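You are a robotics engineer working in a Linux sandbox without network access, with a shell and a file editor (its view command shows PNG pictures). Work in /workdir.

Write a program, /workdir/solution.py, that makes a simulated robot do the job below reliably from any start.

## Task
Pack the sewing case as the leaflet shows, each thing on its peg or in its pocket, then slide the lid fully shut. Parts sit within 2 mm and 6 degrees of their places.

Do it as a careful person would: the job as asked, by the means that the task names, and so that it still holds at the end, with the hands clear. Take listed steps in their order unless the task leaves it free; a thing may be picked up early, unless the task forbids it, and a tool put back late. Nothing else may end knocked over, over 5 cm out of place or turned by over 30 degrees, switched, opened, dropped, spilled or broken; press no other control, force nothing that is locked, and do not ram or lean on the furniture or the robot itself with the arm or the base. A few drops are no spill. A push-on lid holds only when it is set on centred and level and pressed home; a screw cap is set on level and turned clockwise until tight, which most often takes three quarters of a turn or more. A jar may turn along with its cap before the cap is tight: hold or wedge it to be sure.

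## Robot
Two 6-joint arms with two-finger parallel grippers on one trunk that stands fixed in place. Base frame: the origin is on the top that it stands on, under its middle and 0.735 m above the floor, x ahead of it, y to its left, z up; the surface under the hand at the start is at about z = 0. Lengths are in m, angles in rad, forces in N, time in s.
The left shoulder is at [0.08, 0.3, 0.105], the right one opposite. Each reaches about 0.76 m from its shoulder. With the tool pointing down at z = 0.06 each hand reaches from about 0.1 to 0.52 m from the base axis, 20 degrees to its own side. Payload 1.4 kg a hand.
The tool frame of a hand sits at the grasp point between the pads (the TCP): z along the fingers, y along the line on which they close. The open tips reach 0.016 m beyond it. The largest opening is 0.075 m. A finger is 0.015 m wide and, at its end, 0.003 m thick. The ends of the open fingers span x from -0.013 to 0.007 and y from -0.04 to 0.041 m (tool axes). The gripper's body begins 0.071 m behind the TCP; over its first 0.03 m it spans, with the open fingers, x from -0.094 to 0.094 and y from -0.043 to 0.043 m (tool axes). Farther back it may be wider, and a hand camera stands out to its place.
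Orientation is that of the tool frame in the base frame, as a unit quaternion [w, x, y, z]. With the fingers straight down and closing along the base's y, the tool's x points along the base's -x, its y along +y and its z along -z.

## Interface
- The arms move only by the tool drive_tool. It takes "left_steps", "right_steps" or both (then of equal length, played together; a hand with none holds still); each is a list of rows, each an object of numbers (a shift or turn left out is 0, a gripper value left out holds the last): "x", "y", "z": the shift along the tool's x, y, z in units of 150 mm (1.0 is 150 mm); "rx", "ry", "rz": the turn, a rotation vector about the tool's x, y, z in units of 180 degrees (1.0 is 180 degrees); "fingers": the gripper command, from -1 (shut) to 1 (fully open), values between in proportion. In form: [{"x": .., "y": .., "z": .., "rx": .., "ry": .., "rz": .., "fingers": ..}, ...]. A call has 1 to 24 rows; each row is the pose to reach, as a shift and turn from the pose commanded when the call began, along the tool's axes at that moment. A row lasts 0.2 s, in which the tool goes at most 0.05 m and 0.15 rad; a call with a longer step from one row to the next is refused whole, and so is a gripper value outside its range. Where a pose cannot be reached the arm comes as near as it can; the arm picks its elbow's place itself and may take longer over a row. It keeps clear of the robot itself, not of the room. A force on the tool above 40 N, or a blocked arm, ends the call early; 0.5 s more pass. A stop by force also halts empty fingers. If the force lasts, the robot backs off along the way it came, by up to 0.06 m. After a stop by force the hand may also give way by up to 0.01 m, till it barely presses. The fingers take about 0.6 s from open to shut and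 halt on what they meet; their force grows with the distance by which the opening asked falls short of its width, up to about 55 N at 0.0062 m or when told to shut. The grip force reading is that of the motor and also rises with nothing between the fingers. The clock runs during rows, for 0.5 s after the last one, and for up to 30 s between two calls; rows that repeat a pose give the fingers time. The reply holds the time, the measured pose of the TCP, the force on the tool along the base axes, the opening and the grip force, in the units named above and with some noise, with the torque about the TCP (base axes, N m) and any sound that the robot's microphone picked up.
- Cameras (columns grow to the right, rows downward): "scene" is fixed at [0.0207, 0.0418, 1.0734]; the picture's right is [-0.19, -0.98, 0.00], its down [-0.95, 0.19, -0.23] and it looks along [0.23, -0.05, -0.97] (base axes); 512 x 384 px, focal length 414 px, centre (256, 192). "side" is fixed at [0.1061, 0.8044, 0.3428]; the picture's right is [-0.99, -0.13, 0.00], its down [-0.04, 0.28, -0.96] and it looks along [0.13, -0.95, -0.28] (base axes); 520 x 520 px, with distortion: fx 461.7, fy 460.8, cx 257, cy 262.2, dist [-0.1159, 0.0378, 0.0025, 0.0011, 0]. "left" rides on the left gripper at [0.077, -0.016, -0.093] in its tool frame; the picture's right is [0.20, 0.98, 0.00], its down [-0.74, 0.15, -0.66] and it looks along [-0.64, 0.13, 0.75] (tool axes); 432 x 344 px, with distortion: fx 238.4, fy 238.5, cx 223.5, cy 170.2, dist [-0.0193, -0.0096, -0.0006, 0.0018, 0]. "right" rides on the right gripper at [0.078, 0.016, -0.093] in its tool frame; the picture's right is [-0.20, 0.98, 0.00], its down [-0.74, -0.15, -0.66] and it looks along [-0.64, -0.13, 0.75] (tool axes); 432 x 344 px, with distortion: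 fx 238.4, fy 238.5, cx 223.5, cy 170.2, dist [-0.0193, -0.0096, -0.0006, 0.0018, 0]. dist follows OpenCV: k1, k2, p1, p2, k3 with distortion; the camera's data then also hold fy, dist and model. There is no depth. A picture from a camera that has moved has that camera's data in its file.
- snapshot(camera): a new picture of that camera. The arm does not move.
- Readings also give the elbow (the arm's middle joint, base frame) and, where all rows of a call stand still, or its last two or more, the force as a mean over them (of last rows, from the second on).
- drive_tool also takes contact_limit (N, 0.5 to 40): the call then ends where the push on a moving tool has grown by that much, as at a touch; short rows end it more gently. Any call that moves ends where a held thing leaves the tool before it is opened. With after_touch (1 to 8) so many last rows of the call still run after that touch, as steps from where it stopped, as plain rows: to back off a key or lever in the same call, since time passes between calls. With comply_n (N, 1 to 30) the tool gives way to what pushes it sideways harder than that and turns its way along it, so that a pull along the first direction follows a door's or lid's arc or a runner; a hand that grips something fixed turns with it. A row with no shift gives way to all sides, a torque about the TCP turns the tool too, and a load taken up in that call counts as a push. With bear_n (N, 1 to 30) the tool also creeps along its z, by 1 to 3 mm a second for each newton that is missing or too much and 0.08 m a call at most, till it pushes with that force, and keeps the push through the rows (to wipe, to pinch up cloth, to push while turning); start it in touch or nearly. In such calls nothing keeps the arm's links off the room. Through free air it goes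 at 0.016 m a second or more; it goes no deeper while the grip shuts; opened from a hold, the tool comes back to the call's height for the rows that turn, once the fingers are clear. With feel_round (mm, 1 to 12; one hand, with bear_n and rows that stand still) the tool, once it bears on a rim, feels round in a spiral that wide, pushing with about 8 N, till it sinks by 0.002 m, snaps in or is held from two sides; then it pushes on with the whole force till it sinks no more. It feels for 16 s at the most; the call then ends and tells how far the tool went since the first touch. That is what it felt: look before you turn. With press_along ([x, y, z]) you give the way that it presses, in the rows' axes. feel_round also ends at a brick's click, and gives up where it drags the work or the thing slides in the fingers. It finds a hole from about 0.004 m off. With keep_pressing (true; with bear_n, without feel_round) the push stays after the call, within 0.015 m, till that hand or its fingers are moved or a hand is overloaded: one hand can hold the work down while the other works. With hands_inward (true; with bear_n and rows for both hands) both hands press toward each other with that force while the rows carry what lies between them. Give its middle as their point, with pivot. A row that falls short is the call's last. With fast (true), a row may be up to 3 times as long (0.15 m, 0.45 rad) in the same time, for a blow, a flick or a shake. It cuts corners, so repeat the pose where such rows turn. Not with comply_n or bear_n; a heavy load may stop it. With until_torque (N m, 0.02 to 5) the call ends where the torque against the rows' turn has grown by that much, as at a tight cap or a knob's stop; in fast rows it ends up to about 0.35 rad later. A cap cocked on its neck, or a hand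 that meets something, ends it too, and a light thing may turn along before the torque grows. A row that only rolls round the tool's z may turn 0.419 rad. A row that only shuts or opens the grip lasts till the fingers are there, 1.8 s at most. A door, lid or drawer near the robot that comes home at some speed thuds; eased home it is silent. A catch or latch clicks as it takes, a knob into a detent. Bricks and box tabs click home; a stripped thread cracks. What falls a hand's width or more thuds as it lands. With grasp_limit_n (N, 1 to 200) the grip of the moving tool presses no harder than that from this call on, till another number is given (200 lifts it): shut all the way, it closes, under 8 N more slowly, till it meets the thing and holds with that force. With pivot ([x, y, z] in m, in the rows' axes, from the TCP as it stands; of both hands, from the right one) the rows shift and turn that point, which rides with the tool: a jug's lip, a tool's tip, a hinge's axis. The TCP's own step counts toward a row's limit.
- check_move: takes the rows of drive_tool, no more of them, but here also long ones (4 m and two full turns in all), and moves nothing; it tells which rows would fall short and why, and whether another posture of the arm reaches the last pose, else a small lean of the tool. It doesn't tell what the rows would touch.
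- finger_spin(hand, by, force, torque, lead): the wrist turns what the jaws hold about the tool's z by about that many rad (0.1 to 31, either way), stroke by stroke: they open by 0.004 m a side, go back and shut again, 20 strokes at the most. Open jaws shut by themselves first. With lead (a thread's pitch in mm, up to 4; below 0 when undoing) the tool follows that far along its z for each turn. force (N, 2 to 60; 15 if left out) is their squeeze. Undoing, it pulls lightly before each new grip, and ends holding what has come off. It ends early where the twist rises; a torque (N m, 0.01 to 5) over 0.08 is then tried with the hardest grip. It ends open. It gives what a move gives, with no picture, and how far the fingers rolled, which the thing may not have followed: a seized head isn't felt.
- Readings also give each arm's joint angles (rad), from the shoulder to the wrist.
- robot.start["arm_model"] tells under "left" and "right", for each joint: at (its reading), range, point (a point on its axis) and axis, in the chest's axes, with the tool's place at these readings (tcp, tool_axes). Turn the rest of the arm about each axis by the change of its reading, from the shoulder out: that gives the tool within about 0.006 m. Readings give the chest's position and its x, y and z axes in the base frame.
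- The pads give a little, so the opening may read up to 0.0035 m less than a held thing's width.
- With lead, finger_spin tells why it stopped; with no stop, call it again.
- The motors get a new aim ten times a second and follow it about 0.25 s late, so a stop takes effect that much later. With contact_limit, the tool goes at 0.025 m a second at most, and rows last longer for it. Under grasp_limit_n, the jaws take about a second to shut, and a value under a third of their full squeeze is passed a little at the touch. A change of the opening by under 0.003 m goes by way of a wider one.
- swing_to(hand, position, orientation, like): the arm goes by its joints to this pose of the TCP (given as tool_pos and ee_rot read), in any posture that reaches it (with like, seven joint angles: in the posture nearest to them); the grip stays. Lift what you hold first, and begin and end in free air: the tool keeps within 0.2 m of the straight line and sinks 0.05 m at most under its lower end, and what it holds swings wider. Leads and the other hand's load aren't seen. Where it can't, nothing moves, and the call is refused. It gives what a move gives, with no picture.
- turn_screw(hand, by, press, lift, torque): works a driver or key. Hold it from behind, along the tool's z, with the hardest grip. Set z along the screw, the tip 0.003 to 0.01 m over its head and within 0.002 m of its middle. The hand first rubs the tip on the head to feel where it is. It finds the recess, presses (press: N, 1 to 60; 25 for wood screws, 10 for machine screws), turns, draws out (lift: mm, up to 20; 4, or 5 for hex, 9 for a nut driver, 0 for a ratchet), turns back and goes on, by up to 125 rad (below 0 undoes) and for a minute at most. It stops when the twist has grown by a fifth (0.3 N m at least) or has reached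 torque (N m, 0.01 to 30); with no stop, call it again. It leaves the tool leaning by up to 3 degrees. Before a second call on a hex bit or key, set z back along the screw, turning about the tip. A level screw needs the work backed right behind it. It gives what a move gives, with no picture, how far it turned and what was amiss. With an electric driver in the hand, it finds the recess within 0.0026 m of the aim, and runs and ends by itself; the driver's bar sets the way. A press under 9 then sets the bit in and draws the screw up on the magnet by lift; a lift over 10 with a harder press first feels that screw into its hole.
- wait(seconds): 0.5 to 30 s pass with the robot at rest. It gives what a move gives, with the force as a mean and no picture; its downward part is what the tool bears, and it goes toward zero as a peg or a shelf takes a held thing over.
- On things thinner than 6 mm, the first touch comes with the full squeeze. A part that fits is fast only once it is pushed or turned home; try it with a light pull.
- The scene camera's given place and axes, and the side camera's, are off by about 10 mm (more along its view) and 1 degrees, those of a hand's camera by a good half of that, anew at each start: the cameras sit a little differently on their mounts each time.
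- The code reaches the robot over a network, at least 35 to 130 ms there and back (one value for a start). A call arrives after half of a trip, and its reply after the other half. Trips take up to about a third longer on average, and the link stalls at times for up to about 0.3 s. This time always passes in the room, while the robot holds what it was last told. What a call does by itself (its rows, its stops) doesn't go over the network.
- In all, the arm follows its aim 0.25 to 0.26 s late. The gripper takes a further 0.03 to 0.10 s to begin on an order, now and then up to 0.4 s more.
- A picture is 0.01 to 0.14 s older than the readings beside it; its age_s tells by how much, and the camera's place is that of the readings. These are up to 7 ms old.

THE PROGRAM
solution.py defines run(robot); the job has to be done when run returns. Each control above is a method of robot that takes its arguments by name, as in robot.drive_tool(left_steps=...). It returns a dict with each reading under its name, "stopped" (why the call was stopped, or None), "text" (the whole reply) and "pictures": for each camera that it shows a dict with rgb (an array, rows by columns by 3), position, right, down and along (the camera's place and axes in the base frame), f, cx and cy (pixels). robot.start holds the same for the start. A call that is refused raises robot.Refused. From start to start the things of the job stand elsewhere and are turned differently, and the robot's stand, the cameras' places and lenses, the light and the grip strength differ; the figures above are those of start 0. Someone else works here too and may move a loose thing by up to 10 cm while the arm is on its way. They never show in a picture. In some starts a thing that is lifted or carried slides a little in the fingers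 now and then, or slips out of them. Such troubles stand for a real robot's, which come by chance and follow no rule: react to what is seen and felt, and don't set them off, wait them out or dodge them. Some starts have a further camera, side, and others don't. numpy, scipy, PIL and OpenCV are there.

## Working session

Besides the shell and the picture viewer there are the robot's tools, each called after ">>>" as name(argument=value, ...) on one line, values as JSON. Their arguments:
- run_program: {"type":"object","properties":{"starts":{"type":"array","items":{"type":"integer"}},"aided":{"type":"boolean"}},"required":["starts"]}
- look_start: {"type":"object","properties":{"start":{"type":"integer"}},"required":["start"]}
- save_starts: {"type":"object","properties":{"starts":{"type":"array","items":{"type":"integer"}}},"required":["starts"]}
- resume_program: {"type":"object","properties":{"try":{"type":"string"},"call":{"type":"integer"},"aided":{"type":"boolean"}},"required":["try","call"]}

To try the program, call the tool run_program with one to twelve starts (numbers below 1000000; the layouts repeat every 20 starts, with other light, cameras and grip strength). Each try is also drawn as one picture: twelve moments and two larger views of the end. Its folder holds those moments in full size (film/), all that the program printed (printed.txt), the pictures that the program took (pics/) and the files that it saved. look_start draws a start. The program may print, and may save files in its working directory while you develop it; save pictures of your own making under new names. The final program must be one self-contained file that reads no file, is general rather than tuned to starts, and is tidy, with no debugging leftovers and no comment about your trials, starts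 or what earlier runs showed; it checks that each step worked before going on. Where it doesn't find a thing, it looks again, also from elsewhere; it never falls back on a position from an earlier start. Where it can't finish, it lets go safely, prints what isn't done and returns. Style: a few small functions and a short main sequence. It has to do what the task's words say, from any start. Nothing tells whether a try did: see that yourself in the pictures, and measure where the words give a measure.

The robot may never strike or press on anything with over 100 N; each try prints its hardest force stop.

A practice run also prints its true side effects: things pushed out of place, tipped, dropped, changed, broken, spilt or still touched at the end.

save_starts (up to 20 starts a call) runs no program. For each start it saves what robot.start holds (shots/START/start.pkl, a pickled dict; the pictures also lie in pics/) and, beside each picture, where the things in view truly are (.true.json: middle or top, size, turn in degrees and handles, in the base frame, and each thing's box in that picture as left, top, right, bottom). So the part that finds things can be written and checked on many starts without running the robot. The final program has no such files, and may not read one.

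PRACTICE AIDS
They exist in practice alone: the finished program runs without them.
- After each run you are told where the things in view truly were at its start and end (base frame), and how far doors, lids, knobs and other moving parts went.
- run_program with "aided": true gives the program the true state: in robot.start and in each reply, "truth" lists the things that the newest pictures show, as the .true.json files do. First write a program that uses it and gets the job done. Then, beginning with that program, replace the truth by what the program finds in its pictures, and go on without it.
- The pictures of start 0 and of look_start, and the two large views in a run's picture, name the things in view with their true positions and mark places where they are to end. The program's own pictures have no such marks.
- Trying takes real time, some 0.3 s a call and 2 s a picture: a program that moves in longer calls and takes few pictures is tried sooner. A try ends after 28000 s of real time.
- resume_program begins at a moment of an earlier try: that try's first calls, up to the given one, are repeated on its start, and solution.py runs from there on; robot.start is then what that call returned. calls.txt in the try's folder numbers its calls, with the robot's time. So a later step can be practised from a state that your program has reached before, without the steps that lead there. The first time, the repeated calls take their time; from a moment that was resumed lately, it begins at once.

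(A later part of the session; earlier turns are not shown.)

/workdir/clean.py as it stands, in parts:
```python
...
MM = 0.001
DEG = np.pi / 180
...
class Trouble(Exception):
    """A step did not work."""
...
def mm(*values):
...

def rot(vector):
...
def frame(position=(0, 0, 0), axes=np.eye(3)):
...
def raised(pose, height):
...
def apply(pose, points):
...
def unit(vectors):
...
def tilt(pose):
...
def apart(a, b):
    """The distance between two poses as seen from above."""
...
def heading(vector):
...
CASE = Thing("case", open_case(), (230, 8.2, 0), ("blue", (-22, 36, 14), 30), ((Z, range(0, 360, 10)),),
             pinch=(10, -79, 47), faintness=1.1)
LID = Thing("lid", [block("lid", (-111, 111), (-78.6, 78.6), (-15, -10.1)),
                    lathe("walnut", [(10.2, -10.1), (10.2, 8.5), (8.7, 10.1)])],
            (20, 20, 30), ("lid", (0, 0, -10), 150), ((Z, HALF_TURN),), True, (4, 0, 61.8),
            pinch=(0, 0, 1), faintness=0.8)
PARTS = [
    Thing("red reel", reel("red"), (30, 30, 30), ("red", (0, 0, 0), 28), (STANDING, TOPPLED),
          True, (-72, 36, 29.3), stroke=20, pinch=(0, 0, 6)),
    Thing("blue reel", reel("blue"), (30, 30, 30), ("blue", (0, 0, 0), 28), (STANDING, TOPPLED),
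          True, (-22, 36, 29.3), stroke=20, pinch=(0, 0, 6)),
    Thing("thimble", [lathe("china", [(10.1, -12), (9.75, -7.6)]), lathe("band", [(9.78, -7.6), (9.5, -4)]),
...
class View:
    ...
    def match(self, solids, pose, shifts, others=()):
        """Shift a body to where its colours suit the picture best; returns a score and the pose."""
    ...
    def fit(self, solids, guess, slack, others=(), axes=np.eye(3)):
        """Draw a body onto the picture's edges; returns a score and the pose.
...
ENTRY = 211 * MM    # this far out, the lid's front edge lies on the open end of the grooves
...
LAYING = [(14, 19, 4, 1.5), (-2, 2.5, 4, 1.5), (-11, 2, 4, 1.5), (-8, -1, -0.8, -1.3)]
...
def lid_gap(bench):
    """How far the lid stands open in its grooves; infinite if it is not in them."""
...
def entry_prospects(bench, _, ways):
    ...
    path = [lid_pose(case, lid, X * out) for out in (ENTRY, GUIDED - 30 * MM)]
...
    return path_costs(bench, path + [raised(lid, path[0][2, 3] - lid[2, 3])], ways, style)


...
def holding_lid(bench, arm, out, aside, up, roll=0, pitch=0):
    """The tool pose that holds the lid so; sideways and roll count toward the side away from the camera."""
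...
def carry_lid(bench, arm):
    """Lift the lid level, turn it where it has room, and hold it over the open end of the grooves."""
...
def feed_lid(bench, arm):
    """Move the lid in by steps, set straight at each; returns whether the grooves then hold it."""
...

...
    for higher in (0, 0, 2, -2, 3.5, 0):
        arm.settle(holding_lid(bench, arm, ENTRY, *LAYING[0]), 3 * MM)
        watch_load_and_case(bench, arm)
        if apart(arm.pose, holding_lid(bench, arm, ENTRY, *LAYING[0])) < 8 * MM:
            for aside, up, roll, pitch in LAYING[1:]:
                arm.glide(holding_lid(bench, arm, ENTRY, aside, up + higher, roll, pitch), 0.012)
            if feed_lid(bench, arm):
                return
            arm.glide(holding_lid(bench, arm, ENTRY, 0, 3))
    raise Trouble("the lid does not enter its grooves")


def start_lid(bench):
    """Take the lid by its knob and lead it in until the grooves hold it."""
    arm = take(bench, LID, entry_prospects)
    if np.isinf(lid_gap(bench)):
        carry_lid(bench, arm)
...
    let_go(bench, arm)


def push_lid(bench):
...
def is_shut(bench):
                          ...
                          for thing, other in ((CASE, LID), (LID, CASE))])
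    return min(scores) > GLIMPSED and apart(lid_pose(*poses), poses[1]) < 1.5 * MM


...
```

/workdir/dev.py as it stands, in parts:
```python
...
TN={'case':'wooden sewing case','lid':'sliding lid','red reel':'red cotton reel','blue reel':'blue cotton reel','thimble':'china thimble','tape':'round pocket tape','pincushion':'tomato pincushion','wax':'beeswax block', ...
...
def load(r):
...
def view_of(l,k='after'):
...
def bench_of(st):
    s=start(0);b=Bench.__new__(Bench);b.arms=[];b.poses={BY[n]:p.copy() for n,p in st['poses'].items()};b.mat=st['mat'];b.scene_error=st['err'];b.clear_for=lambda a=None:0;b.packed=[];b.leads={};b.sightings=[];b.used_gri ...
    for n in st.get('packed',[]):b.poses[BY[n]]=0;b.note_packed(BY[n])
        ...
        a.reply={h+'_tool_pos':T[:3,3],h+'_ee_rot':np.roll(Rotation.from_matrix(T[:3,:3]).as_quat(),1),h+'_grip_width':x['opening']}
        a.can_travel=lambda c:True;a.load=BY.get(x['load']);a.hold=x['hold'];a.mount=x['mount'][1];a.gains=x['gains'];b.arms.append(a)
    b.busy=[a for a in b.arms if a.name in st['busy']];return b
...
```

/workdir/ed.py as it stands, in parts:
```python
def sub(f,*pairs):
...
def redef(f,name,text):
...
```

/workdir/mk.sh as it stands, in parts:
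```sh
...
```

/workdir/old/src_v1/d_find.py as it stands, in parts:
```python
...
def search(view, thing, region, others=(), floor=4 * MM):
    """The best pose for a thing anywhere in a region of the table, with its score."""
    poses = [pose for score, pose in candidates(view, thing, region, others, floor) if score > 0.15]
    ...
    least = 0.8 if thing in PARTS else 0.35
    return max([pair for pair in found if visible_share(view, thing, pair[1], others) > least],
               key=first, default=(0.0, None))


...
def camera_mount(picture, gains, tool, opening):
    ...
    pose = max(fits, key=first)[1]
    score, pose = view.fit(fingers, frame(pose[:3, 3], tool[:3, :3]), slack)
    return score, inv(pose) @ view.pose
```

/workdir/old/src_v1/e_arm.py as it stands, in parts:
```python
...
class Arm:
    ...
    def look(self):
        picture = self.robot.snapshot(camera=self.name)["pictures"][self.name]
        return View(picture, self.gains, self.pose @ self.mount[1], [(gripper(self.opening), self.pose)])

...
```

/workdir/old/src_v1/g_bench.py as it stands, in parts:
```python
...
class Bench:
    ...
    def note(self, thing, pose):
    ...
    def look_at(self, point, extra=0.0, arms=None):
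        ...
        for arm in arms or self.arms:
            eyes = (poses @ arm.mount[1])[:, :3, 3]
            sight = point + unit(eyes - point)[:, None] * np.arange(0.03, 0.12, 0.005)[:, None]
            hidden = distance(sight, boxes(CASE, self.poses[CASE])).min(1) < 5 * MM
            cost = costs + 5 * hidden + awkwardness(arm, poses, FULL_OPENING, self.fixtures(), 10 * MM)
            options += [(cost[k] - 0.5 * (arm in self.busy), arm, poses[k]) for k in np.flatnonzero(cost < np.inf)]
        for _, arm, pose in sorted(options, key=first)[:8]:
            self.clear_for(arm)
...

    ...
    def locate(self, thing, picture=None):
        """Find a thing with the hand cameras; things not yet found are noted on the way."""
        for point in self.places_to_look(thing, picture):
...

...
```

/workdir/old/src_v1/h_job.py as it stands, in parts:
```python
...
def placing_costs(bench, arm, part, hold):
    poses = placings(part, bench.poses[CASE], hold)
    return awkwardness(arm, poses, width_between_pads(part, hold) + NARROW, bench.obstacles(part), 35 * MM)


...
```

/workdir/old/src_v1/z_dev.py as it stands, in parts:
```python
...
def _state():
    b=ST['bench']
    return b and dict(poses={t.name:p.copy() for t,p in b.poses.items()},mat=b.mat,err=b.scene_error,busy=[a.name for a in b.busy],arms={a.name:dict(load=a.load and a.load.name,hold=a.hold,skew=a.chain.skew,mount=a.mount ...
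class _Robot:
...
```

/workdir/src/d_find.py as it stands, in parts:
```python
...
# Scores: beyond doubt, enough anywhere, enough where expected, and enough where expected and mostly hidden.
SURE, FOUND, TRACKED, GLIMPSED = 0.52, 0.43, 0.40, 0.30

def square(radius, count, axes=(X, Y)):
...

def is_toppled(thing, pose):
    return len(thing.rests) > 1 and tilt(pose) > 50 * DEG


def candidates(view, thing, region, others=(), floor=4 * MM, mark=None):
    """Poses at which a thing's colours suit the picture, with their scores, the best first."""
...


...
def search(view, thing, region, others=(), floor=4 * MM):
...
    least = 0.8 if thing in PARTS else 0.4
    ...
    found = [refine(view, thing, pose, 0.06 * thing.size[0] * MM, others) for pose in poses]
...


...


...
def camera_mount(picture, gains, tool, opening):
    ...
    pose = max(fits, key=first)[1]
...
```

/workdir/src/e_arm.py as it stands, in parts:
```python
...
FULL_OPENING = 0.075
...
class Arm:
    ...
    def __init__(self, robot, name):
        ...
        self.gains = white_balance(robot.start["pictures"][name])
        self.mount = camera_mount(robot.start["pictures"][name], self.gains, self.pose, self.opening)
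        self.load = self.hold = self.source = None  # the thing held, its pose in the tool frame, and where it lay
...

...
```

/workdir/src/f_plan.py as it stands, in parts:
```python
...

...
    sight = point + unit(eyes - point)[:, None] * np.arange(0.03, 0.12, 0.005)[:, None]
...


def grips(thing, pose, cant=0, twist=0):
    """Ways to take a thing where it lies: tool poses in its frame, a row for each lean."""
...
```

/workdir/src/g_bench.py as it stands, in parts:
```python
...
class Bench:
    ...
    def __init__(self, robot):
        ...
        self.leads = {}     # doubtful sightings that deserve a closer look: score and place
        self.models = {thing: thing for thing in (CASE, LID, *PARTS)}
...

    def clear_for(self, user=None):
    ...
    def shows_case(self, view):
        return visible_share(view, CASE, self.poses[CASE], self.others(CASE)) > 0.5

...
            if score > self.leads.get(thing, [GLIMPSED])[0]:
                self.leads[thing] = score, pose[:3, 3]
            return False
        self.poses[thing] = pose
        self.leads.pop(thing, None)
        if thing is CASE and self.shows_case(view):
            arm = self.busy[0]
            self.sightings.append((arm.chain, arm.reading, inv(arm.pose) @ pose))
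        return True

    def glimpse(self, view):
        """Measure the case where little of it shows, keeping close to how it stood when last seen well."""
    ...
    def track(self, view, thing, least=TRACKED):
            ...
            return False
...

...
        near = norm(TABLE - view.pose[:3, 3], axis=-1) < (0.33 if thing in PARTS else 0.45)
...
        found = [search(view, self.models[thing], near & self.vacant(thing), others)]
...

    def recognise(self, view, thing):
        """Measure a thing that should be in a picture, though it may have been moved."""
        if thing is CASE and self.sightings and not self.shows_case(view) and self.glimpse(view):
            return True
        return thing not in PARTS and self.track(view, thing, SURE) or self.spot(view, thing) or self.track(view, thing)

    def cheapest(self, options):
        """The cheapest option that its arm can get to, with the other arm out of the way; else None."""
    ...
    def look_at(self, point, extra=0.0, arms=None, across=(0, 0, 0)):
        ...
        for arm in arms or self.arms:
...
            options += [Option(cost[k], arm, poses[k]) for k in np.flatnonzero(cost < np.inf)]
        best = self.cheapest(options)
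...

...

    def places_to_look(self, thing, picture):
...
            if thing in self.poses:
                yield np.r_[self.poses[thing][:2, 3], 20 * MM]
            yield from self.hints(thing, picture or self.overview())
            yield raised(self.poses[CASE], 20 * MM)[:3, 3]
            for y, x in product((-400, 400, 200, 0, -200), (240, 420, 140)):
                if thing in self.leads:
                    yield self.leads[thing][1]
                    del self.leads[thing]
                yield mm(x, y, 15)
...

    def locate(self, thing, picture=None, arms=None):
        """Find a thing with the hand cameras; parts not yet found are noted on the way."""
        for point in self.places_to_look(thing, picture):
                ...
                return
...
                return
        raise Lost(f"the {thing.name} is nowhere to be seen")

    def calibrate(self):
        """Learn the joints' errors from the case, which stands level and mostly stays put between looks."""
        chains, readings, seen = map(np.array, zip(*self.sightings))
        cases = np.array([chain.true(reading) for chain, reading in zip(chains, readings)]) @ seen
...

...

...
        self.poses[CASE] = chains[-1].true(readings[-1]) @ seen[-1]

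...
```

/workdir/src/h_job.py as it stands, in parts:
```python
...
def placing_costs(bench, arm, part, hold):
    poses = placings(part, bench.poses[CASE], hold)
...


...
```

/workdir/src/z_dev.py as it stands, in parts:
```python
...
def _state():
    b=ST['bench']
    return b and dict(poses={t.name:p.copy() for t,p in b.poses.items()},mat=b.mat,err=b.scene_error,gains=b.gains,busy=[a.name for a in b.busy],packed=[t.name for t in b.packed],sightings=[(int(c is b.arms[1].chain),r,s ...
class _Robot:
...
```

View /workdir/v/a.png

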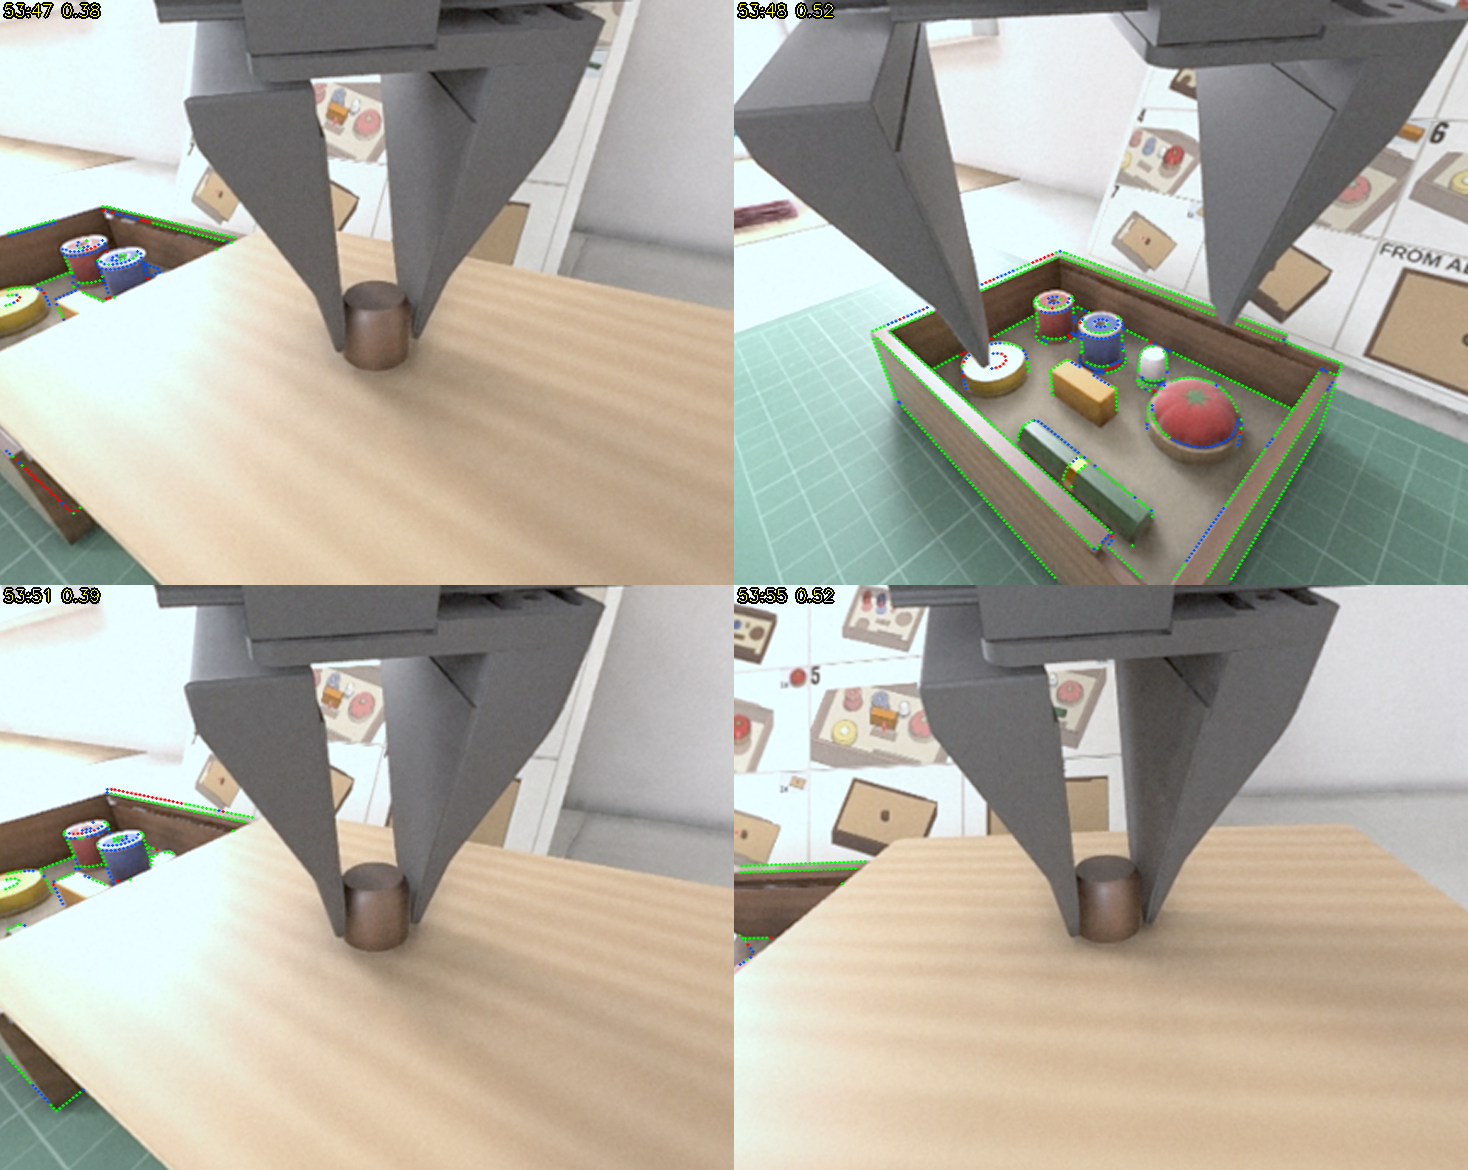

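```bash
cd /workdir && export OMP_NUM_THREADS=1; cat > t.py <<'E'
from ed import *
sub('d_','0.52, 0.45, 0.40, 0.30','0.52, 0.43, 0.40, 0.30','''    return max([pair for pair in found if visible_share(view, thing, pair[1], others) > least],
               key=first, default=(0.0, None))
''','''    found = [(score * (0.85 if is_toppled(thing, pose) else 1), pose) for score, pose in found
             if visible_share(view, thing, pose, others) > least]
    return max(found, key=first, default=(0.0, None))


def search_grooves(view, case, others):
    """The best pose for a lid that lies in the case's grooves or leans on their open end, with its score."""
    shut = case @ frame(mm(*LID.seat))
    lying = view.match(LID.solids, shut @ frame(X * 0.09), np.outer(np.linspace(-0.09, 0.1, 39), case[:3, 0]), others)[1]
    found = [measure(view, LID, guess, square(0, 1), (10, 1, 1, 0.5, 1, 0.5), others, case[:3, :3])
             for guess in (shut, lying)]
    return max(*found, refine(view, LID, shut @ frame(mm(215, 0, -23), rot(Y * 12 * DEG)), 20 * MM, others), key=first)
''','''def candidates(''','''def is_toppled(thing, pose):
    return len(thing.rests) > 1 and tilt(pose) > 50 * DEG


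def candidates(''','''"""The best pose for a thing anywhere in a region of the table, with its score."""''','''"""The best pose for a thing anywhere in a region of the table, with its score; toppled ones count less."""''')
sub('f_','''def is_toppled(thing, pose):
    return len(thing.rests) > 1 and tilt(pose) > 50 * DEG


''','''def is_hidden(arm, poses, point, case):
    """For each tool pose, whether a wall of the case stands between the hand's camera and a point."""
    eyes = (poses @ arm.mount)[:, :3, 3]
    sight = point + unit(eyes - point)[:, None] * np.arange(0.03, 0.12, 0.005)[:, None]
    return distance(sight, boxes(CASE, case)).min(1) < 5 * MM


''')
sub('h_','''    return awkwardness(arm, poses, width_between_pads(part, hold) + NARROW, bench.obstacles(part), 35 * MM)
''','''    cost = awkwardness(arm, poses, width_between_pads(part, hold) + NARROW, bench.obstacles(part), 35 * MM)
    aiming = (part.stroke + 5) * MM
    return cost + 8 * is_hidden(arm, raised(poses, aiming), raised(bench.seat(part), aiming)[:3, 3], bench.poses[CASE])
''')
sub('e_','self.mount[1]','self.mount')
sub('d_','''    score, pose = view.fit(fingers, frame(pose[:3, 3], tool[:3, :3]), slack)
    return score, inv(pose) @ view.pose''','''    return inv(view.fit(fingers, frame(pose[:3, 3], tool[:3, :3]), slack)[1]) @ view.pose''')
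sub('z_','mount=a.mount,','mount=(0,a.mount),')
sub('g_','''            eyes = (poses @ arm.mount[1])[:, :3, 3]
            sight = point + unit(eyes - point)[:, None] * np.arange(0.03, 0.12, 0.005)[:, None]
            hidden = distance(sight, boxes(CASE, self.poses[CASE])).min(1) < 5 * MM
            cost = costs + 5 * hidden - 0.5 * (arm in self.busy) + 6 * (unit((eyes - point) * [1, 1, 0]) @ across) ** 2
            cost += awkwardness(arm, poses, FULL_OPENING, self.fixtures(), 10 * MM)
''','''            cost = costs + 6 * (poses[:, :3, 0] @ across) ** 2 + 5 * is_hidden(arm, poses, point, self.poses[CASE])
            cost += awkwardness(arm, poses, FULL_OPENING, self.fixtures(), 10 * MM) - 0.5 * (arm in self.busy)
''','self.others(CASE)) > 0.35','self.others(CASE)) > 0.5','zip(*self.sightings[-30:])','zip(*self.sightings)',
'''        misfit(least_squares(misfit, np.zeros(12), loss="soft_l1", f_scale=2, ftol=1e-3).x)''','''        known = np.concatenate([arm.chain.error for arm in self.arms]) / DEG
        misfit(least_squares(misfit, known, loss="soft_l1", f_scale=2, ftol=1e-3).x)''',
'''        self.models = {thing: thing for thing in (CASE, LID, *PARTS)}
''','''        self.models = {thing: thing for thing in (CASE, LID, *PARTS)}
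        self.lenience = dict.fromkeys(self.models, 1.0)     # grows for a thing that shows badly in this light
''','''        score, pose = refine(view, model, self.poses[thing], 20 * MM, others)
        if score > least:
            self.note(thing, pose, view)
        return score > least
''','''        return self.accept(view, thing, *refine(view, model, self.poses[thing], 20 * MM, others), least)
''')
redef('g_','note','''
    def accept(self, view, thing, score, pose, least):
        """Note a measured pose if its score is good enough; returns whether it was."""
        if score * self.lenience[thing] < least:
            if score > self.leads.get(thing, [GLIMPSED])[0]:
                self.leads[thing] = score, pose[:3, 3]
            return False
        self.poses[thing] = pose
        self.leads.pop(thing, None)
        if thing is CASE and self.shows_case(view):
            arm = self.busy[0]
            self.sightings.append((arm.chain, arm.reading, inv(arm.pose) @ pose))
        return True
''')
redef('g_','spot','''
    def spot(self, view, thing, least=FOUND):
        """Search the nearer part of a hand's picture for a thing: on the table, then in the case."""
        near = norm(TABLE - view.pose[:3, 3], axis=-1) < (0.33 if thing in PARTS else 0.45)
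        others, case = self.others(thing), self.poses[CASE]
        found = [search(view, self.models[thing], near & self.vacant(thing), others)]
        if thing is LID:
            found.append(search_grooves(view, case, others))
        elif thing in PARTS and found[0][0] < SURE:
            found.append(search(view, thing, near & footprint(CASE, case), others, case[2, 3] + 14 * MM))
        return self.accept(view, thing, *max(found, key=first), least)
''')
redef('g_','recognise','''
    def recognise(self, view, thing):
        """Measure a thing that should be in a picture, though it may have been moved."""
        if thing is CASE and self.sightings and not self.shows_case(view) and self.glimpse(view):
            return True
        return thing not in PARTS and self.track(view, thing, SURE) or self.spot(view, thing) or self.track(view, thing)
''')
redef('g_','places_to_look','''
    def places_to_look(self, thing, picture):
        """Where the thing was, where the scene camera suggests, the case, and then all over the table."""
        for _ in range(3):
            if thing in self.poses:
                yield np.r_[self.poses[thing][:2, 3], 20 * MM]
            yield from self.hints(thing, picture or self.overview())
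            yield raised(self.poses[CASE], 20 * MM)[:3, 3]
            for y, x in product((-400, 400, 200, 0, -200), (240, 420, 140)):
                if thing in self.leads:
                    yield self.leads[thing][1]
                    del self.leads[thing]
                yield mm(x, y, 15)
            picture, self.lenience[thing] = None, 1.15 * self.lenience[thing]
''')
sub('g_','''            wanted = [other for other in (LID, *PARTS[::-1]) if other is thing or other not in self.known()]
            if thing in [other for other in wanted if self.spot(view, other)]:
                return
''','''            for other in PARTS[::-1]:
                if other is not thing and other not in self.known():
                    self.spot(view, other, SURE)
            if thing is not CASE and self.spot(view, thing):
                return
''','things not yet found','parts not yet found')
sub('i_','min(scores) > FOUND','min(scores) > GLIMPSED','''    style = 10 * (np.abs(facing) - 130 * DEG) ** 2 + 12 * (LEANS[:, None] - 20 * DEG) ** 2
''','''    style = 10 * (facing - 130 * DEG) ** 2 + 6 * (facing < 118 * DEG) + 12 * (LEANS[:, None] - 20 * DEG) ** 2
''','facing = heading(-(inv(case) @ path[0] @ ways)[..., :3, 0])','facing = np.abs(heading(-(inv(case) @ path[0] @ ways)[..., :3, 0]))')
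redef('i_','start_lid','''
def lay_lid(bench, arm):
    """Lay the held lid between the grooves and feed it in; where it catches, try a little higher or lower."""
    for higher in (0, 0, 2, -2, 3.5, 0):
        arm.settle(holding_lid(bench, arm, ENTRY, *LAYING[0]), 3 * MM)
        watch_load_and_case(bench, arm)
        if apart(arm.pose, holding_lid(bench, arm, ENTRY, *LAYING[0])) < 8 * MM:
            for aside, up, roll, pitch in LAYING[1:]:
                arm.glide(holding_lid(bench, arm, ENTRY, aside, up + higher, roll, pitch), 0.012)
            if feed_lid(bench, arm):
                return
            arm.glide(holding_lid(bench, arm, ENTRY, 0, 3))
    raise Trouble("the lid does not enter its grooves")


def start_lid(bench):
    """Take the lid by its knob and lead it in until the grooves hold it."""
    arm = take(bench, LID, entry_prospects)
    if np.isinf(lid_gap(bench)):
        carry_lid(bench, arm)
        lay_lid(bench, arm)
    let_go(bench, arm)
''')
E
python3 t.py; sed -i "s/a.mount=x\['mount'\]/a.mount=x['mount'][1]/" dev.py res.py; sed -i 's/b.used_grips=\[\];/b.used_grips=[];b.lenience=dict.fromkeys(ALL,1.);/' dev.py res.py; sh mk.sh
cat > t.py <<'E'
from dev import *
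from collections import defaultdict
np.set_printoptions(precision=2,suppress=True,linewidth=200)
S=defaultdict(list)
for r in open('R2').read().split():
    for i,l in enumerate(load(r)['log']):
        if l['cam']=='scene':continue
        b=bench_of(l['after']);v=view_of(l);k=l['why'][0] if l['why'][-1]!='inspect' else 'inspect'
        S[k].append(visible_share(v,CASE,b.poses[CASE],b.others(CASE)))
        if len(b.packed)==7 and not l['after']['arms'][l['cam']]['load'] and r[-2:] in('51','45','48','53','41'):
            s,p=search_grooves(v,b.poses[CASE],b.others(LID));t=l['truth'];c=t[TN['case']];d=t[TN['lid']]
            tr=rot(Z*c['yaw']*DEG).T@(np.array(d['centre'])-c['centre'])*1000+[0,0,29]
            print(r[-2:],i,k[:7],'%.2f'%s,(apply(inv(b.poses[CASE])@p,mm(0,0,-2.4))*1000).round(),tr.round(),end=' |' if i%2 else '\n')
print()
for k in S:print(k,len(S[k]),np.percentile(S[k],[0,10,50,90,100]))
E
python3 t.py
```

```text
1634 clean.py
long 599 lying = view.match(LID.solids, shut @ frame(X
41 38 <module 0.25 [230.  -2.  34.] [334.  19.  13.]
41 39 inspect 0.16 [239.  -4.  42.] [334.  19.  13.] |41 45 feed_li 0.51 [167.  -0.  59.] [166.   2.  60.] |41 46 inspect 0.61 [165.  -1.  59.] [166.   2.  59.]
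41 47 shut 0.45 [ 3.  1. 60.] [ 4.  0. 60.] |41 48 persist 0.49 [ 3. -0. 59.] [ 4.  0. 60.]
41 49 persist 0.44 [ 3. -0. 59.] [ 4.  0. 60.] |41 51 persist 0.68 [ 6. -0. 59.] [ 4.  0. 60.] |41 52 inspect 0.62 [ 3.  0. 59.] [ 4.  0. 60.]
41 53 shut 0.67 [ 2.  1. 60.] [ 4.  0. 60.] |45 48 pack 0.18 [238.  28.  40.] [274.  75.  13.]
45 49 inspect 0.11 [243.  29.  35.] [274.  75.  13.] |45 56 feed_li 0.50 [163.  -0.  60.] [161.   0.  60.]
45 57 inspect 0.65 [163.  -1.  60.] [161.   1.  59.] |45 58 shut 0.43 [ 7. -0. 60.] [ 4.  0. 60.]
45 59 persist 0.45 [ 4.  0. 59.] [ 4.  0. 60.] |45 60 persist 0.42 [ 4.  0. 59.] [ 4.  0. 60.]
45 62 persist 0.51 [ 4.  0. 59.] [ 4.  0. 60.]
45 63 persist 0.40 [ 5. -0. 60.] [ 4.  0. 60.] |45 64 persist 0.39 [ 4.  0. 59.] [ 4.  0. 60.]
45 65 persist 0.44 [ 4.  0. 59.] [ 4.  0. 60.] |45 66 persist 0.00 [206. -29.  35.] [ 4.  0. 60.]
45 67 persist 0.00 [ 4.  0. 59.] [ 4.  0. 60.] |45 68 persist 0.00 [ 4.  0. 59.] [ 4.  0. 60.]
45 69 persist 0.00 [ 4.  0. 59.] [ 4.  0. 60.] |45 70 persist 0.00 [ 4.  0. 59.] [ 4.  0. 60.]
45 71 persist 0.00 [ 4.  0. 59.] [ 4.  0. 60.] |45 72 persist 0.73 [ 4.  0. 59.] [ 4.  0. 60.]
45 73 persist 0.55 [ 9.  0. 59.] [ 4.  0. 60.] |45 74 inspect 0.47 [ 3.  1. 59.] [ 4.  0. 60.]
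45 76 persist 0.42 [ 4.  0. 59.] [ 3. -0. 60.]
45 77 persist 0.44 [ 3.  0. 59.] [ 3. -0. 60.] |45 79 persist 0.50 [12.  2. 60.] [ 3. -0. 60.] |45 80 inspect 0.64 [ 4. -0. 59.] [ 3. -0. 60.]
45 81 shut 0.59 [ 4.  1. 61.] [ 4.  0. 60.] |48 52 pack 0.18 [227.  29.  36.] [355.  17.  13.]
48 53 inspect 0.13 [222.  17.  36.] [355.  17.  13.] |48 59 feed_li 0.58 [169.   1.  60.] [167.   1.  59.] |48 60 inspect 0.64 [168.  -3.  60.] [167.   1.  59.]
48 61 shut 0.66 [ 6.  0. 60.] [ 4.  1. 60.] |48 62 persist 0.66 [ 4.  0. 59.] [ 4.  1. 60.]
48 63 persist 0.62 [ 4.  2. 60.] [ 4.  1. 60.] |48 64 inspect 0.65 [ 6. -2. 61.] [ 4.  1. 60.]
48 65 shut 0.52 [ 8.  2. 62.] [ 3.  1. 60.] |51 45 pack 0.07 [-7.  1. 60.] [ 361. -126.   13.] |51 46 inspect 0.07 [123.   0.  59.] [ 361. -126.   13.]
51 52 feed_li 0.59 [171.   0.  60.] [170.  -0.  60.]
51 53 inspect 0.62 [171.  -1.  59.] [170.  -0.  59.] |51 54 shut 0.51 [ 4.  3. 60.] [ 4. -0. 60.]
51 55 persist 0.54 [ 3.  0. 59.] [ 4. -0. 60.] |51 56 persist 0.56 [ 4.  0. 59.] [ 4. -0. 60.]
51 58 persist 0.55 [ 5.  1. 61.] [ 4. -0. 60.]
51 59 inspect 0.54 [ 4. -0. 60.] [ 4. -0. 60.] |51 61 persist 0.56 [19.  0. 59.] [25. -1. 60.] |51 62 persist 0.56 [23. -0. 59.] [25. -1. 60.]
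51 64 persist 0.33 [12.  3. 61.] [25. -1. 60.]
51 65 inspect 0.40 [143.   0.  60.] [25. -1. 60.] |51 67 persist 0.44 [37. -2. 57.] [123.   1.  59.] |51 69 persist 0.58 [125.   1.  58.] [123.   1.  59.] |51 70 persist 0.59 [124.  -1.  61.] [123.   1.  59.]
51 71 inspect 0.61 [124.  -0.  60.] [123.   1.  59.] |51 72 shut 0.63 [ 5.  0. 59.] [ 4.  0. 60.]
53 45 pack 0.12 [44.  1. 60.] [354. -11.  13.] |53 46 inspect 0.12 [54.  0. 60.] [354. -11.  13.]
53 48 persist 0.09 [ 4. -0. 59.] [351. -11.  13.]
53 49 persist 0.17 [238.   2.  39.] [351. -11.  13.] |53 50 inspect 0.17 [-2.  0. 60.] [351. -11.  13.]
53 52 persist 0.15 [-3.  1. 60.] [351. -12.  13.]
53 53 persist 0.17 [239.   4.  35.] [351. -12.  13.] |53 54 inspect 0.18 [237. -20.  37.] [351. -12.  13.]
53 60 feed_li 0.54 [171.  -1.  60.] [171.   0.  60.]
53 61 inspect 0.58 [171.  -3.  61.] [171.   0.  59.] |53 62 shut 0.64 [ 1. -1. 58.] [ 4.  1. 60.]

survey 155 [0.   0.   0.43 0.98 1.  ]
inspect 173 [0.   0.   0.14 0.6  0.94]
bring_over 110 [0.24 0.38 0.6  0.7  0.75]
insert 127 [0.36 0.41 0.58 0.7  0.74]
<module> 108 [0.22 0.41 0.68 0.83 0.93]
persist 73 [0.   0.   0.15 0.95 1.  ]
carry_lid 20 [0.02 0.19 0.39 0.5  0.63]
start_lid 15 [0.02 0.09 0.32 0.39 0.43]
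feed_lid 63 [0.06 0.18 0.45 0.55 0.66]
shut 20 [0.   0.   0.08 0.12 0.12]
turn_case 2 [0.96 0.96 0.96 0.96 0.96]
pack 66 [0.59 0.66 0.84 0.94 0.98]
reach_for 5 [0.   0.   0.   0.72 0.81]
```

```bash
cd /workdir && wc -l src/*.py && cat mk.sh && cat src/a_geo.py src/b_models.py
```

```text
  104 src/a_geo.py
  165 src/b_models.py
  213 src/c_fit.py
  137 src/d_find.py
  208 src/e_arm.py
   95 src/f_plan.py
  238 src/g_bench.py
  257 src/h_job.py
  217 src/i_lid.py
   76 src/z_dev.py
 1710 total
cd /workdir; cat src/[a-i]_*.py > clean.py; if [ "$1" = final ]; then cp clean.py solution.py; else cat clean.py src/z_dev.py $1 > solution.py; fi; python3 -c "import ast;ast.parse(open('solution.py').read())"; wc -l clean.py; python3 lint.py
"""Pack the sewing case in the leaflet's order and slide its lid shut.

The scene camera only says roughly where things are.  All fine work goes by the hand cameras:
models of the fingers, the case and the parts are fitted to the edges in their pictures, so a
held part is measured against its place in one and the same picture.
"""
from collections import namedtuple
from dataclasses import dataclass, replace
from itertools import product
from operator import itemgetter

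import cv2
import numpy as np
from numpy.linalg import inv, norm
from scipy.optimize import least_squares
from scipy.spatial import ConvexHull
from scipy.spatial.distance import cdist
from scipy.spatial.transform import Rotation

MM = 0.001
DEG = np.pi / 180
X, Y, Z = np.eye(3)
first = itemgetter(0)


class Trouble(Exception):
    """A step did not work."""


class Lost(Exception):
    """The job cannot go on."""


# ---------------------------------------------------------------- poses

def mm(*values):
    return np.array(values) * MM


def rot(vector):
    return cv2.Rodrigues(np.asarray(vector, float))[0]


def rotvec(pose):
    return Rotation.from_matrix(pose[..., :3, :3]).as_rotvec()


def frame(position=(0, 0, 0), axes=np.eye(3)):
    pose = np.eye(4)
    pose[:3, :3], pose[:3, 3] = axes, position
    return pose


def turn(vector):
    return frame(axes=rot(vector))


def raised(pose, height):
    return frame(Z * height) @ pose


def apply(pose, points):
    return points @ pose[:3, :3].T + pose[:3, 3]


def unit(vectors):
    return vectors / (norm(vectors, axis=-1, keepdims=True) + 1e-12)


def between(a, b):
    """The shortest turn that takes direction a to direction b, as a rotation vector."""
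    axis = np.cross(a, b)
    return unit(axis) * np.arctan2(norm(axis), a @ b)


def tilt(pose):
    return norm(between(pose[:3, 2], Z))


def apart(a, b):
    """The distance between two poses as seen from above."""
    return norm(a[..., :2, 3] - b[..., :2, 3], axis=-1)


def alike(a, b):
    """Whether two tool poses are about the same grip."""
    return (apart(a, b) < 25 * MM) & (norm(a - b, axis=(-2, -1)) < 0.6)


def blend(a, b, share):
    step = inv(a) @ b
    return a @ frame(step[:3, 3] * share, rot(rotvec(step) * share))


def heading(vector):
    return np.arctan2(vector[..., 1], vector[..., 0])


def wrap(angle, period=2 * np.pi):
    return (angle + period / 2) % period - period / 2


def lattice(*axes):
    return np.stack(np.meshgrid(*axes, indexing="ij"), -1)


# ---------------------------------------------------------------- what things look like

# Palest and fullest colour as log(red / green) and log(blue / green), the tolerance on these,
# and the range of log brightness.
MATERIALS = {
    "finger": ((0, 0), (0.01, -0.01), 0.07, (2.5, 4.5)),
    "china": ((-0.03, 0.04), (0, -0.02), 0.07, (4.6, 6.0)),
    "mat": ((-0.20, -0.09), (-0.42, -0.13), 0.06, (3.3, 5.0)),
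    "green": ((-0.24, -0.22), (-0.45, -0.36), 0.07, (3.4, 5.0)),
    "blue": ((-0.12, 0.28), (-0.38, 0.62), 0.14, (3.2, 5.0)),
    "band": ((-0.04, 0.15), (-0.38, 0.50), 0.07, (3.2, 5.1)),
    "red": ((0.48, 0), (1.25, -0.12), 0.13, (3.0, 5.0)),
    "yellow": ((0.08, -0.45), (0.22, -1.35), 0.09, (3.7, 5.6)),
    "gold": ((0.08, -0.50), (0.36, -1.25), 0.16, (3.3, 5.5)),
    "wax": ((0.31, -0.52), (0.48, -1.15), 0.09, (3.6, 5.2)),
    "pine": ((0.11, -0.13), (0.24, -0.31), 0.08, (3.9, 5.5)),
    "lid": ((0.15, -0.22), (0.21, -0.29), 0.05, (4.35, 5.3)),
    "felt": ((0.06, -0.12), (0.11, -0.19), 0.05, (3.5, 5.2)),
    "walnut": ((0.23, -0.17), (0.40, -0.38), 0.06, (3.0, 4.8)),
    "varnish": ((0, 0.02), (0.36, -0.32), 0.06, (4.2, 5.7)),
    "hollow": ((0.17, -0.12), (0.34, -0.34), 0.09, (2.0, 4.1)),
}
NAMES = [None, *MATERIALS]


class Solid:
    """A convex piece of one material, its corners given in mm.

    Untraced ones only hide others; creased ones have edges even against their own material."""

    def __init__(self, material, corners, traced=True, creased=False):
        hull = ConvexHull(np.asarray(corners, float) * MM)
        self.material, self.corners, self.traced, self.creased = NAMES.index(material), hull.points, traced, creased
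        self.planes = np.unique(hull.equations.round(6), axis=0).astype(np.float32)


def block(material, xs, ys, zs, traced=True):
    return Solid(material, list(product(xs, ys, zs)), traced)


def lathe(material, profile, at=(0, 0)):
    """A turned piece about z; the profile lists (radius, height)."""
    ring = 1.003 * np.exp(2j * np.pi * np.arange(32) / 32)
    return Solid(material, [(at[0] + r * p.real, at[1] + r * p.imag, z) for r, z in profile for p in ring])


def octagon(material, profile):
    """An eight-sided piece along x; the profile lists (half width, x)."""
    ring = np.exp(2j * np.pi * (np.arange(8) + 0.5) / 8) / np.cos(np.pi / 8)
    return Solid(material, [(x, r * p.real, r * p.imag) for r, x in profile for p in ring])


def bevelled(material, half, bevel):
    return Solid(material, [signs * (np.array(half) - bevel + bevel * axis)
                            for signs in product((1, -1), repeat=3) for axis in np.eye(3)])


def reel(colour):
    return [lathe("pine", [(14.5, -15), (15, -14.5), (15, -11.5)]), lathe(colour, [(14.55, -11.5), (14.55, 12.6)]),
            lathe("pine", [(15, 12.6), (15, 14.5), (14.5, 15)]), lathe(colour, [(11.95, 15), (11.95, 15.1)]),
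            lathe("pine", [(5, 15.1), (5, 15.12)])]


def needle_case():
    facet = lattice((-41.2, 41.2), (-3.27, 3.27), (7.9, 7.92)).reshape(-1, 3)
    solids = [octagon("gold", [(7.93, -3.1), (7.93, 3.1)])]
    for side in (1, -1):
        solids += [octagon("green", [(7.9, side * 3.1), (7.9, side * 41.2), (7.1, side * 42)]),
                   Solid("green", facet @ rot(X * side * 45 * DEG), creased=True)]
    return solids


def wall(xs, ys, zs):
    """Dark wood with a top that may glare."""
    return [block("walnut", xs, ys, zs), block("varnish", xs, ys, (zs[1], zs[1] + 0.02))]


def open_case():
    solids = [block("felt", (-107, 107), (-74.8, 74.8), (13.79, 13.8)),
              lathe("hollow", [(26.35, 13.8), (26.35, 13.82)], (62, 22)),
              lathe("hollow", [(22.35, 13.8), (22.35, 13.82)], (-64, -28)),
              block("hollow", (-22.4, 22.4), (-14.35, 2.35), (13.8, 13.82)),
              block("hollow", (-6.5, 78.5), (-54.35, -37.65), (13.8, 13.82)),
              lathe("pine", [(7.3, 13.8), (6.25, 26.6), (4.2, 30)], (20, 40)),
              *wall((-115, -107.02), (-83, 83), (0, 58)), *wall((107.02, 115), (-83, 83), (0, 46.8))]
    for colour, at in (("red", (-72, 36)), ("blue", (-22, 36))):
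        solids += [lathe(colour, [(17.25, 13.8), (17.25, 14.3)], at),
                   lathe("pine", [(3.1, 14), (3.1, 32), (2, 34)], at)]
    for side in (1, -1):
        solids += [block("walnut", (-115, 115), (side * 74.82, side * 83), (0, 46.8)),
                   block("walnut", (-115, 115), (side * 79, side * 83), (46.8, 52.6)),
                   *wall((-115, 85), (side * 74.82, side * 83), (52.6, 58))]
    return solids


# A finger's cross sections in the tool frame: z, the span in x, and in y outward from the pad.
FINGER = np.array([(14.4, -5, 7.15, 0, 2.9), (-11.7, -27.7, 6.9, 0.85, 7.8), (-50, -63.3, 7.05, 3.57, 23.6)])


def gripper(opening):
    pad = opening / MM / 2
    solids = [block("finger", (-60, 8), (pad - 38, pad + 20), (-60, -90), False),
              block("finger", (-80, 7), (-48, 48), (-68, -100), False)]
    for side in (1, -1):
        tip, middle, root = ([(x, side * (pad + y), z) for x in (x0, x1) for y in (y0, y1)]
                             for z, x0, x1, y0, y1 in FINGER)
        solids += [Solid("finger", tip + middle), Solid("finger", middle + root),
                   block("finger", (-60, 7.5), (side * (pad + 3), side * (pad + 24)), (-49, -68), False)]
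    return solids


@dataclass(eq=False)
class Thing:
    """Lengths are in mm.  The origin is a part's middle, the lid's knob, or the case's foot."""
    name: str
    solids: list
    size: tuple             # of the piece that the fingers take
    mark: tuple             # the material looked for first, where it is on the thing, and how wide
    rests: tuple            # ways to lie: the axis that points up, and the headings to try, in degrees
    is_round: bool = False
    seat: tuple = None      # where its origin belongs in the case
    stroke: float = 8       # how far it goes down between meeting its peg or pocket and sitting
    faintness: float = 1    # its scores are multiplied by this
    pinch: tuple = (0, 0, 0)    # where the fingers take it

    @property
    def half(self):
        return mm(*self.size) / 2

    @property
    def corners(self):
        return np.vstack([solid.corners for solid in self.solids])


STANDING = (Z, [0])
TOPPLED = (Y, range(0, 360, 30))
HALF_TURN = range(0, 180, 15)
CASE = Thing("case", open_case(), (230, 8.2, 0), ("blue", (-22, 36, 14), 30), ((Z, range(0, 360, 10)),),
             pinch=(10, -79, 47), faintness=1.1)
LID = Thing("lid", [block("lid", (-111, 111), (-78.6, 78.6), (-15, -10.1)),
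                    lathe("walnut", [(10.2, -10.1), (10.2, 8.5), (8.7, 10.1)])],
            (20, 20, 30), ("lid", (0, 0, -10), 150), ((Z, HALF_TURN),), True, (4, 0, 61.8),
            pinch=(0, 0, 1), faintness=0.8)
PARTS = [
    Thing("red reel", reel("red"), (30, 30, 30), ("red", (0, 0, 0), 28), (STANDING, TOPPLED),
          True, (-72, 36, 29.3), stroke=20, pinch=(0, 0, 6)),
    Thing("blue reel", reel("blue"), (30, 30, 30), ("blue", (0, 0, 0), 28), (STANDING, TOPPLED),
          True, (-22, 36, 29.3), stroke=20, pinch=(0, 0, 6)),
    Thing("thimble", [lathe("china", [(10.1, -12), (9.75, -7.6)]), lathe("band", [(9.78, -7.6), (9.5, -4)]),
                      lathe("china", [(9.52, -4), (8.4, 9.3), (6.4, 12)])],
          (20, 20, 24), ("band", (0, 0, -6), 10), (STANDING, TOPPLED),
          True, (20, 40, 25.8), stroke=16, pinch=(0, 0, 3), faintness=1.15),
    Thing("tape", [lathe("yellow", [(20.7, -11), (22, -9.7), (22, 9.3), (20.7, 10.6)]),
                   lathe("china", [(7.95, 10.6), (7.95, 11.1)])],
          (44, 44, 22), ("yellow", (0, 0, 0), 40), (STANDING, TOPPLED), True, (-64, -28, 17), pinch=(0, 0, 6)),
    Thing("pincushion", [lathe("pine", [(25.5, -16.5), (26, -16), (26, 1), (25.3, 1.65)]),
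                         lathe("red", [(23.3, 1.65), (23.6, 5.65), (20.6, 10.65), (11, 16)])],
          (52, 52, 33), ("red", (0, 0, 10), 42), (STANDING, TOPPLED), True, (62, 22, 23.5)),
    Thing("wax", [bevelled("wax", (22, 8, 14), 1.2)], (44, 16, 28), ("wax", (0, 0, 0), 24),
          ((Z, HALF_TURN), (Y, HALF_TURN), (X, HALF_TURN)), False, (0, -6, 20), pinch=(0, 0, 5)),
    Thing("needle case", needle_case(), (84, 16, 16), ("gold", (0, 0, 4), 8), ((Z, range(0, 180, 10)),),
          False, (36, -46, 16), stroke=6, pinch=(0, 0, 5.5), faintness=1.35),
]
```

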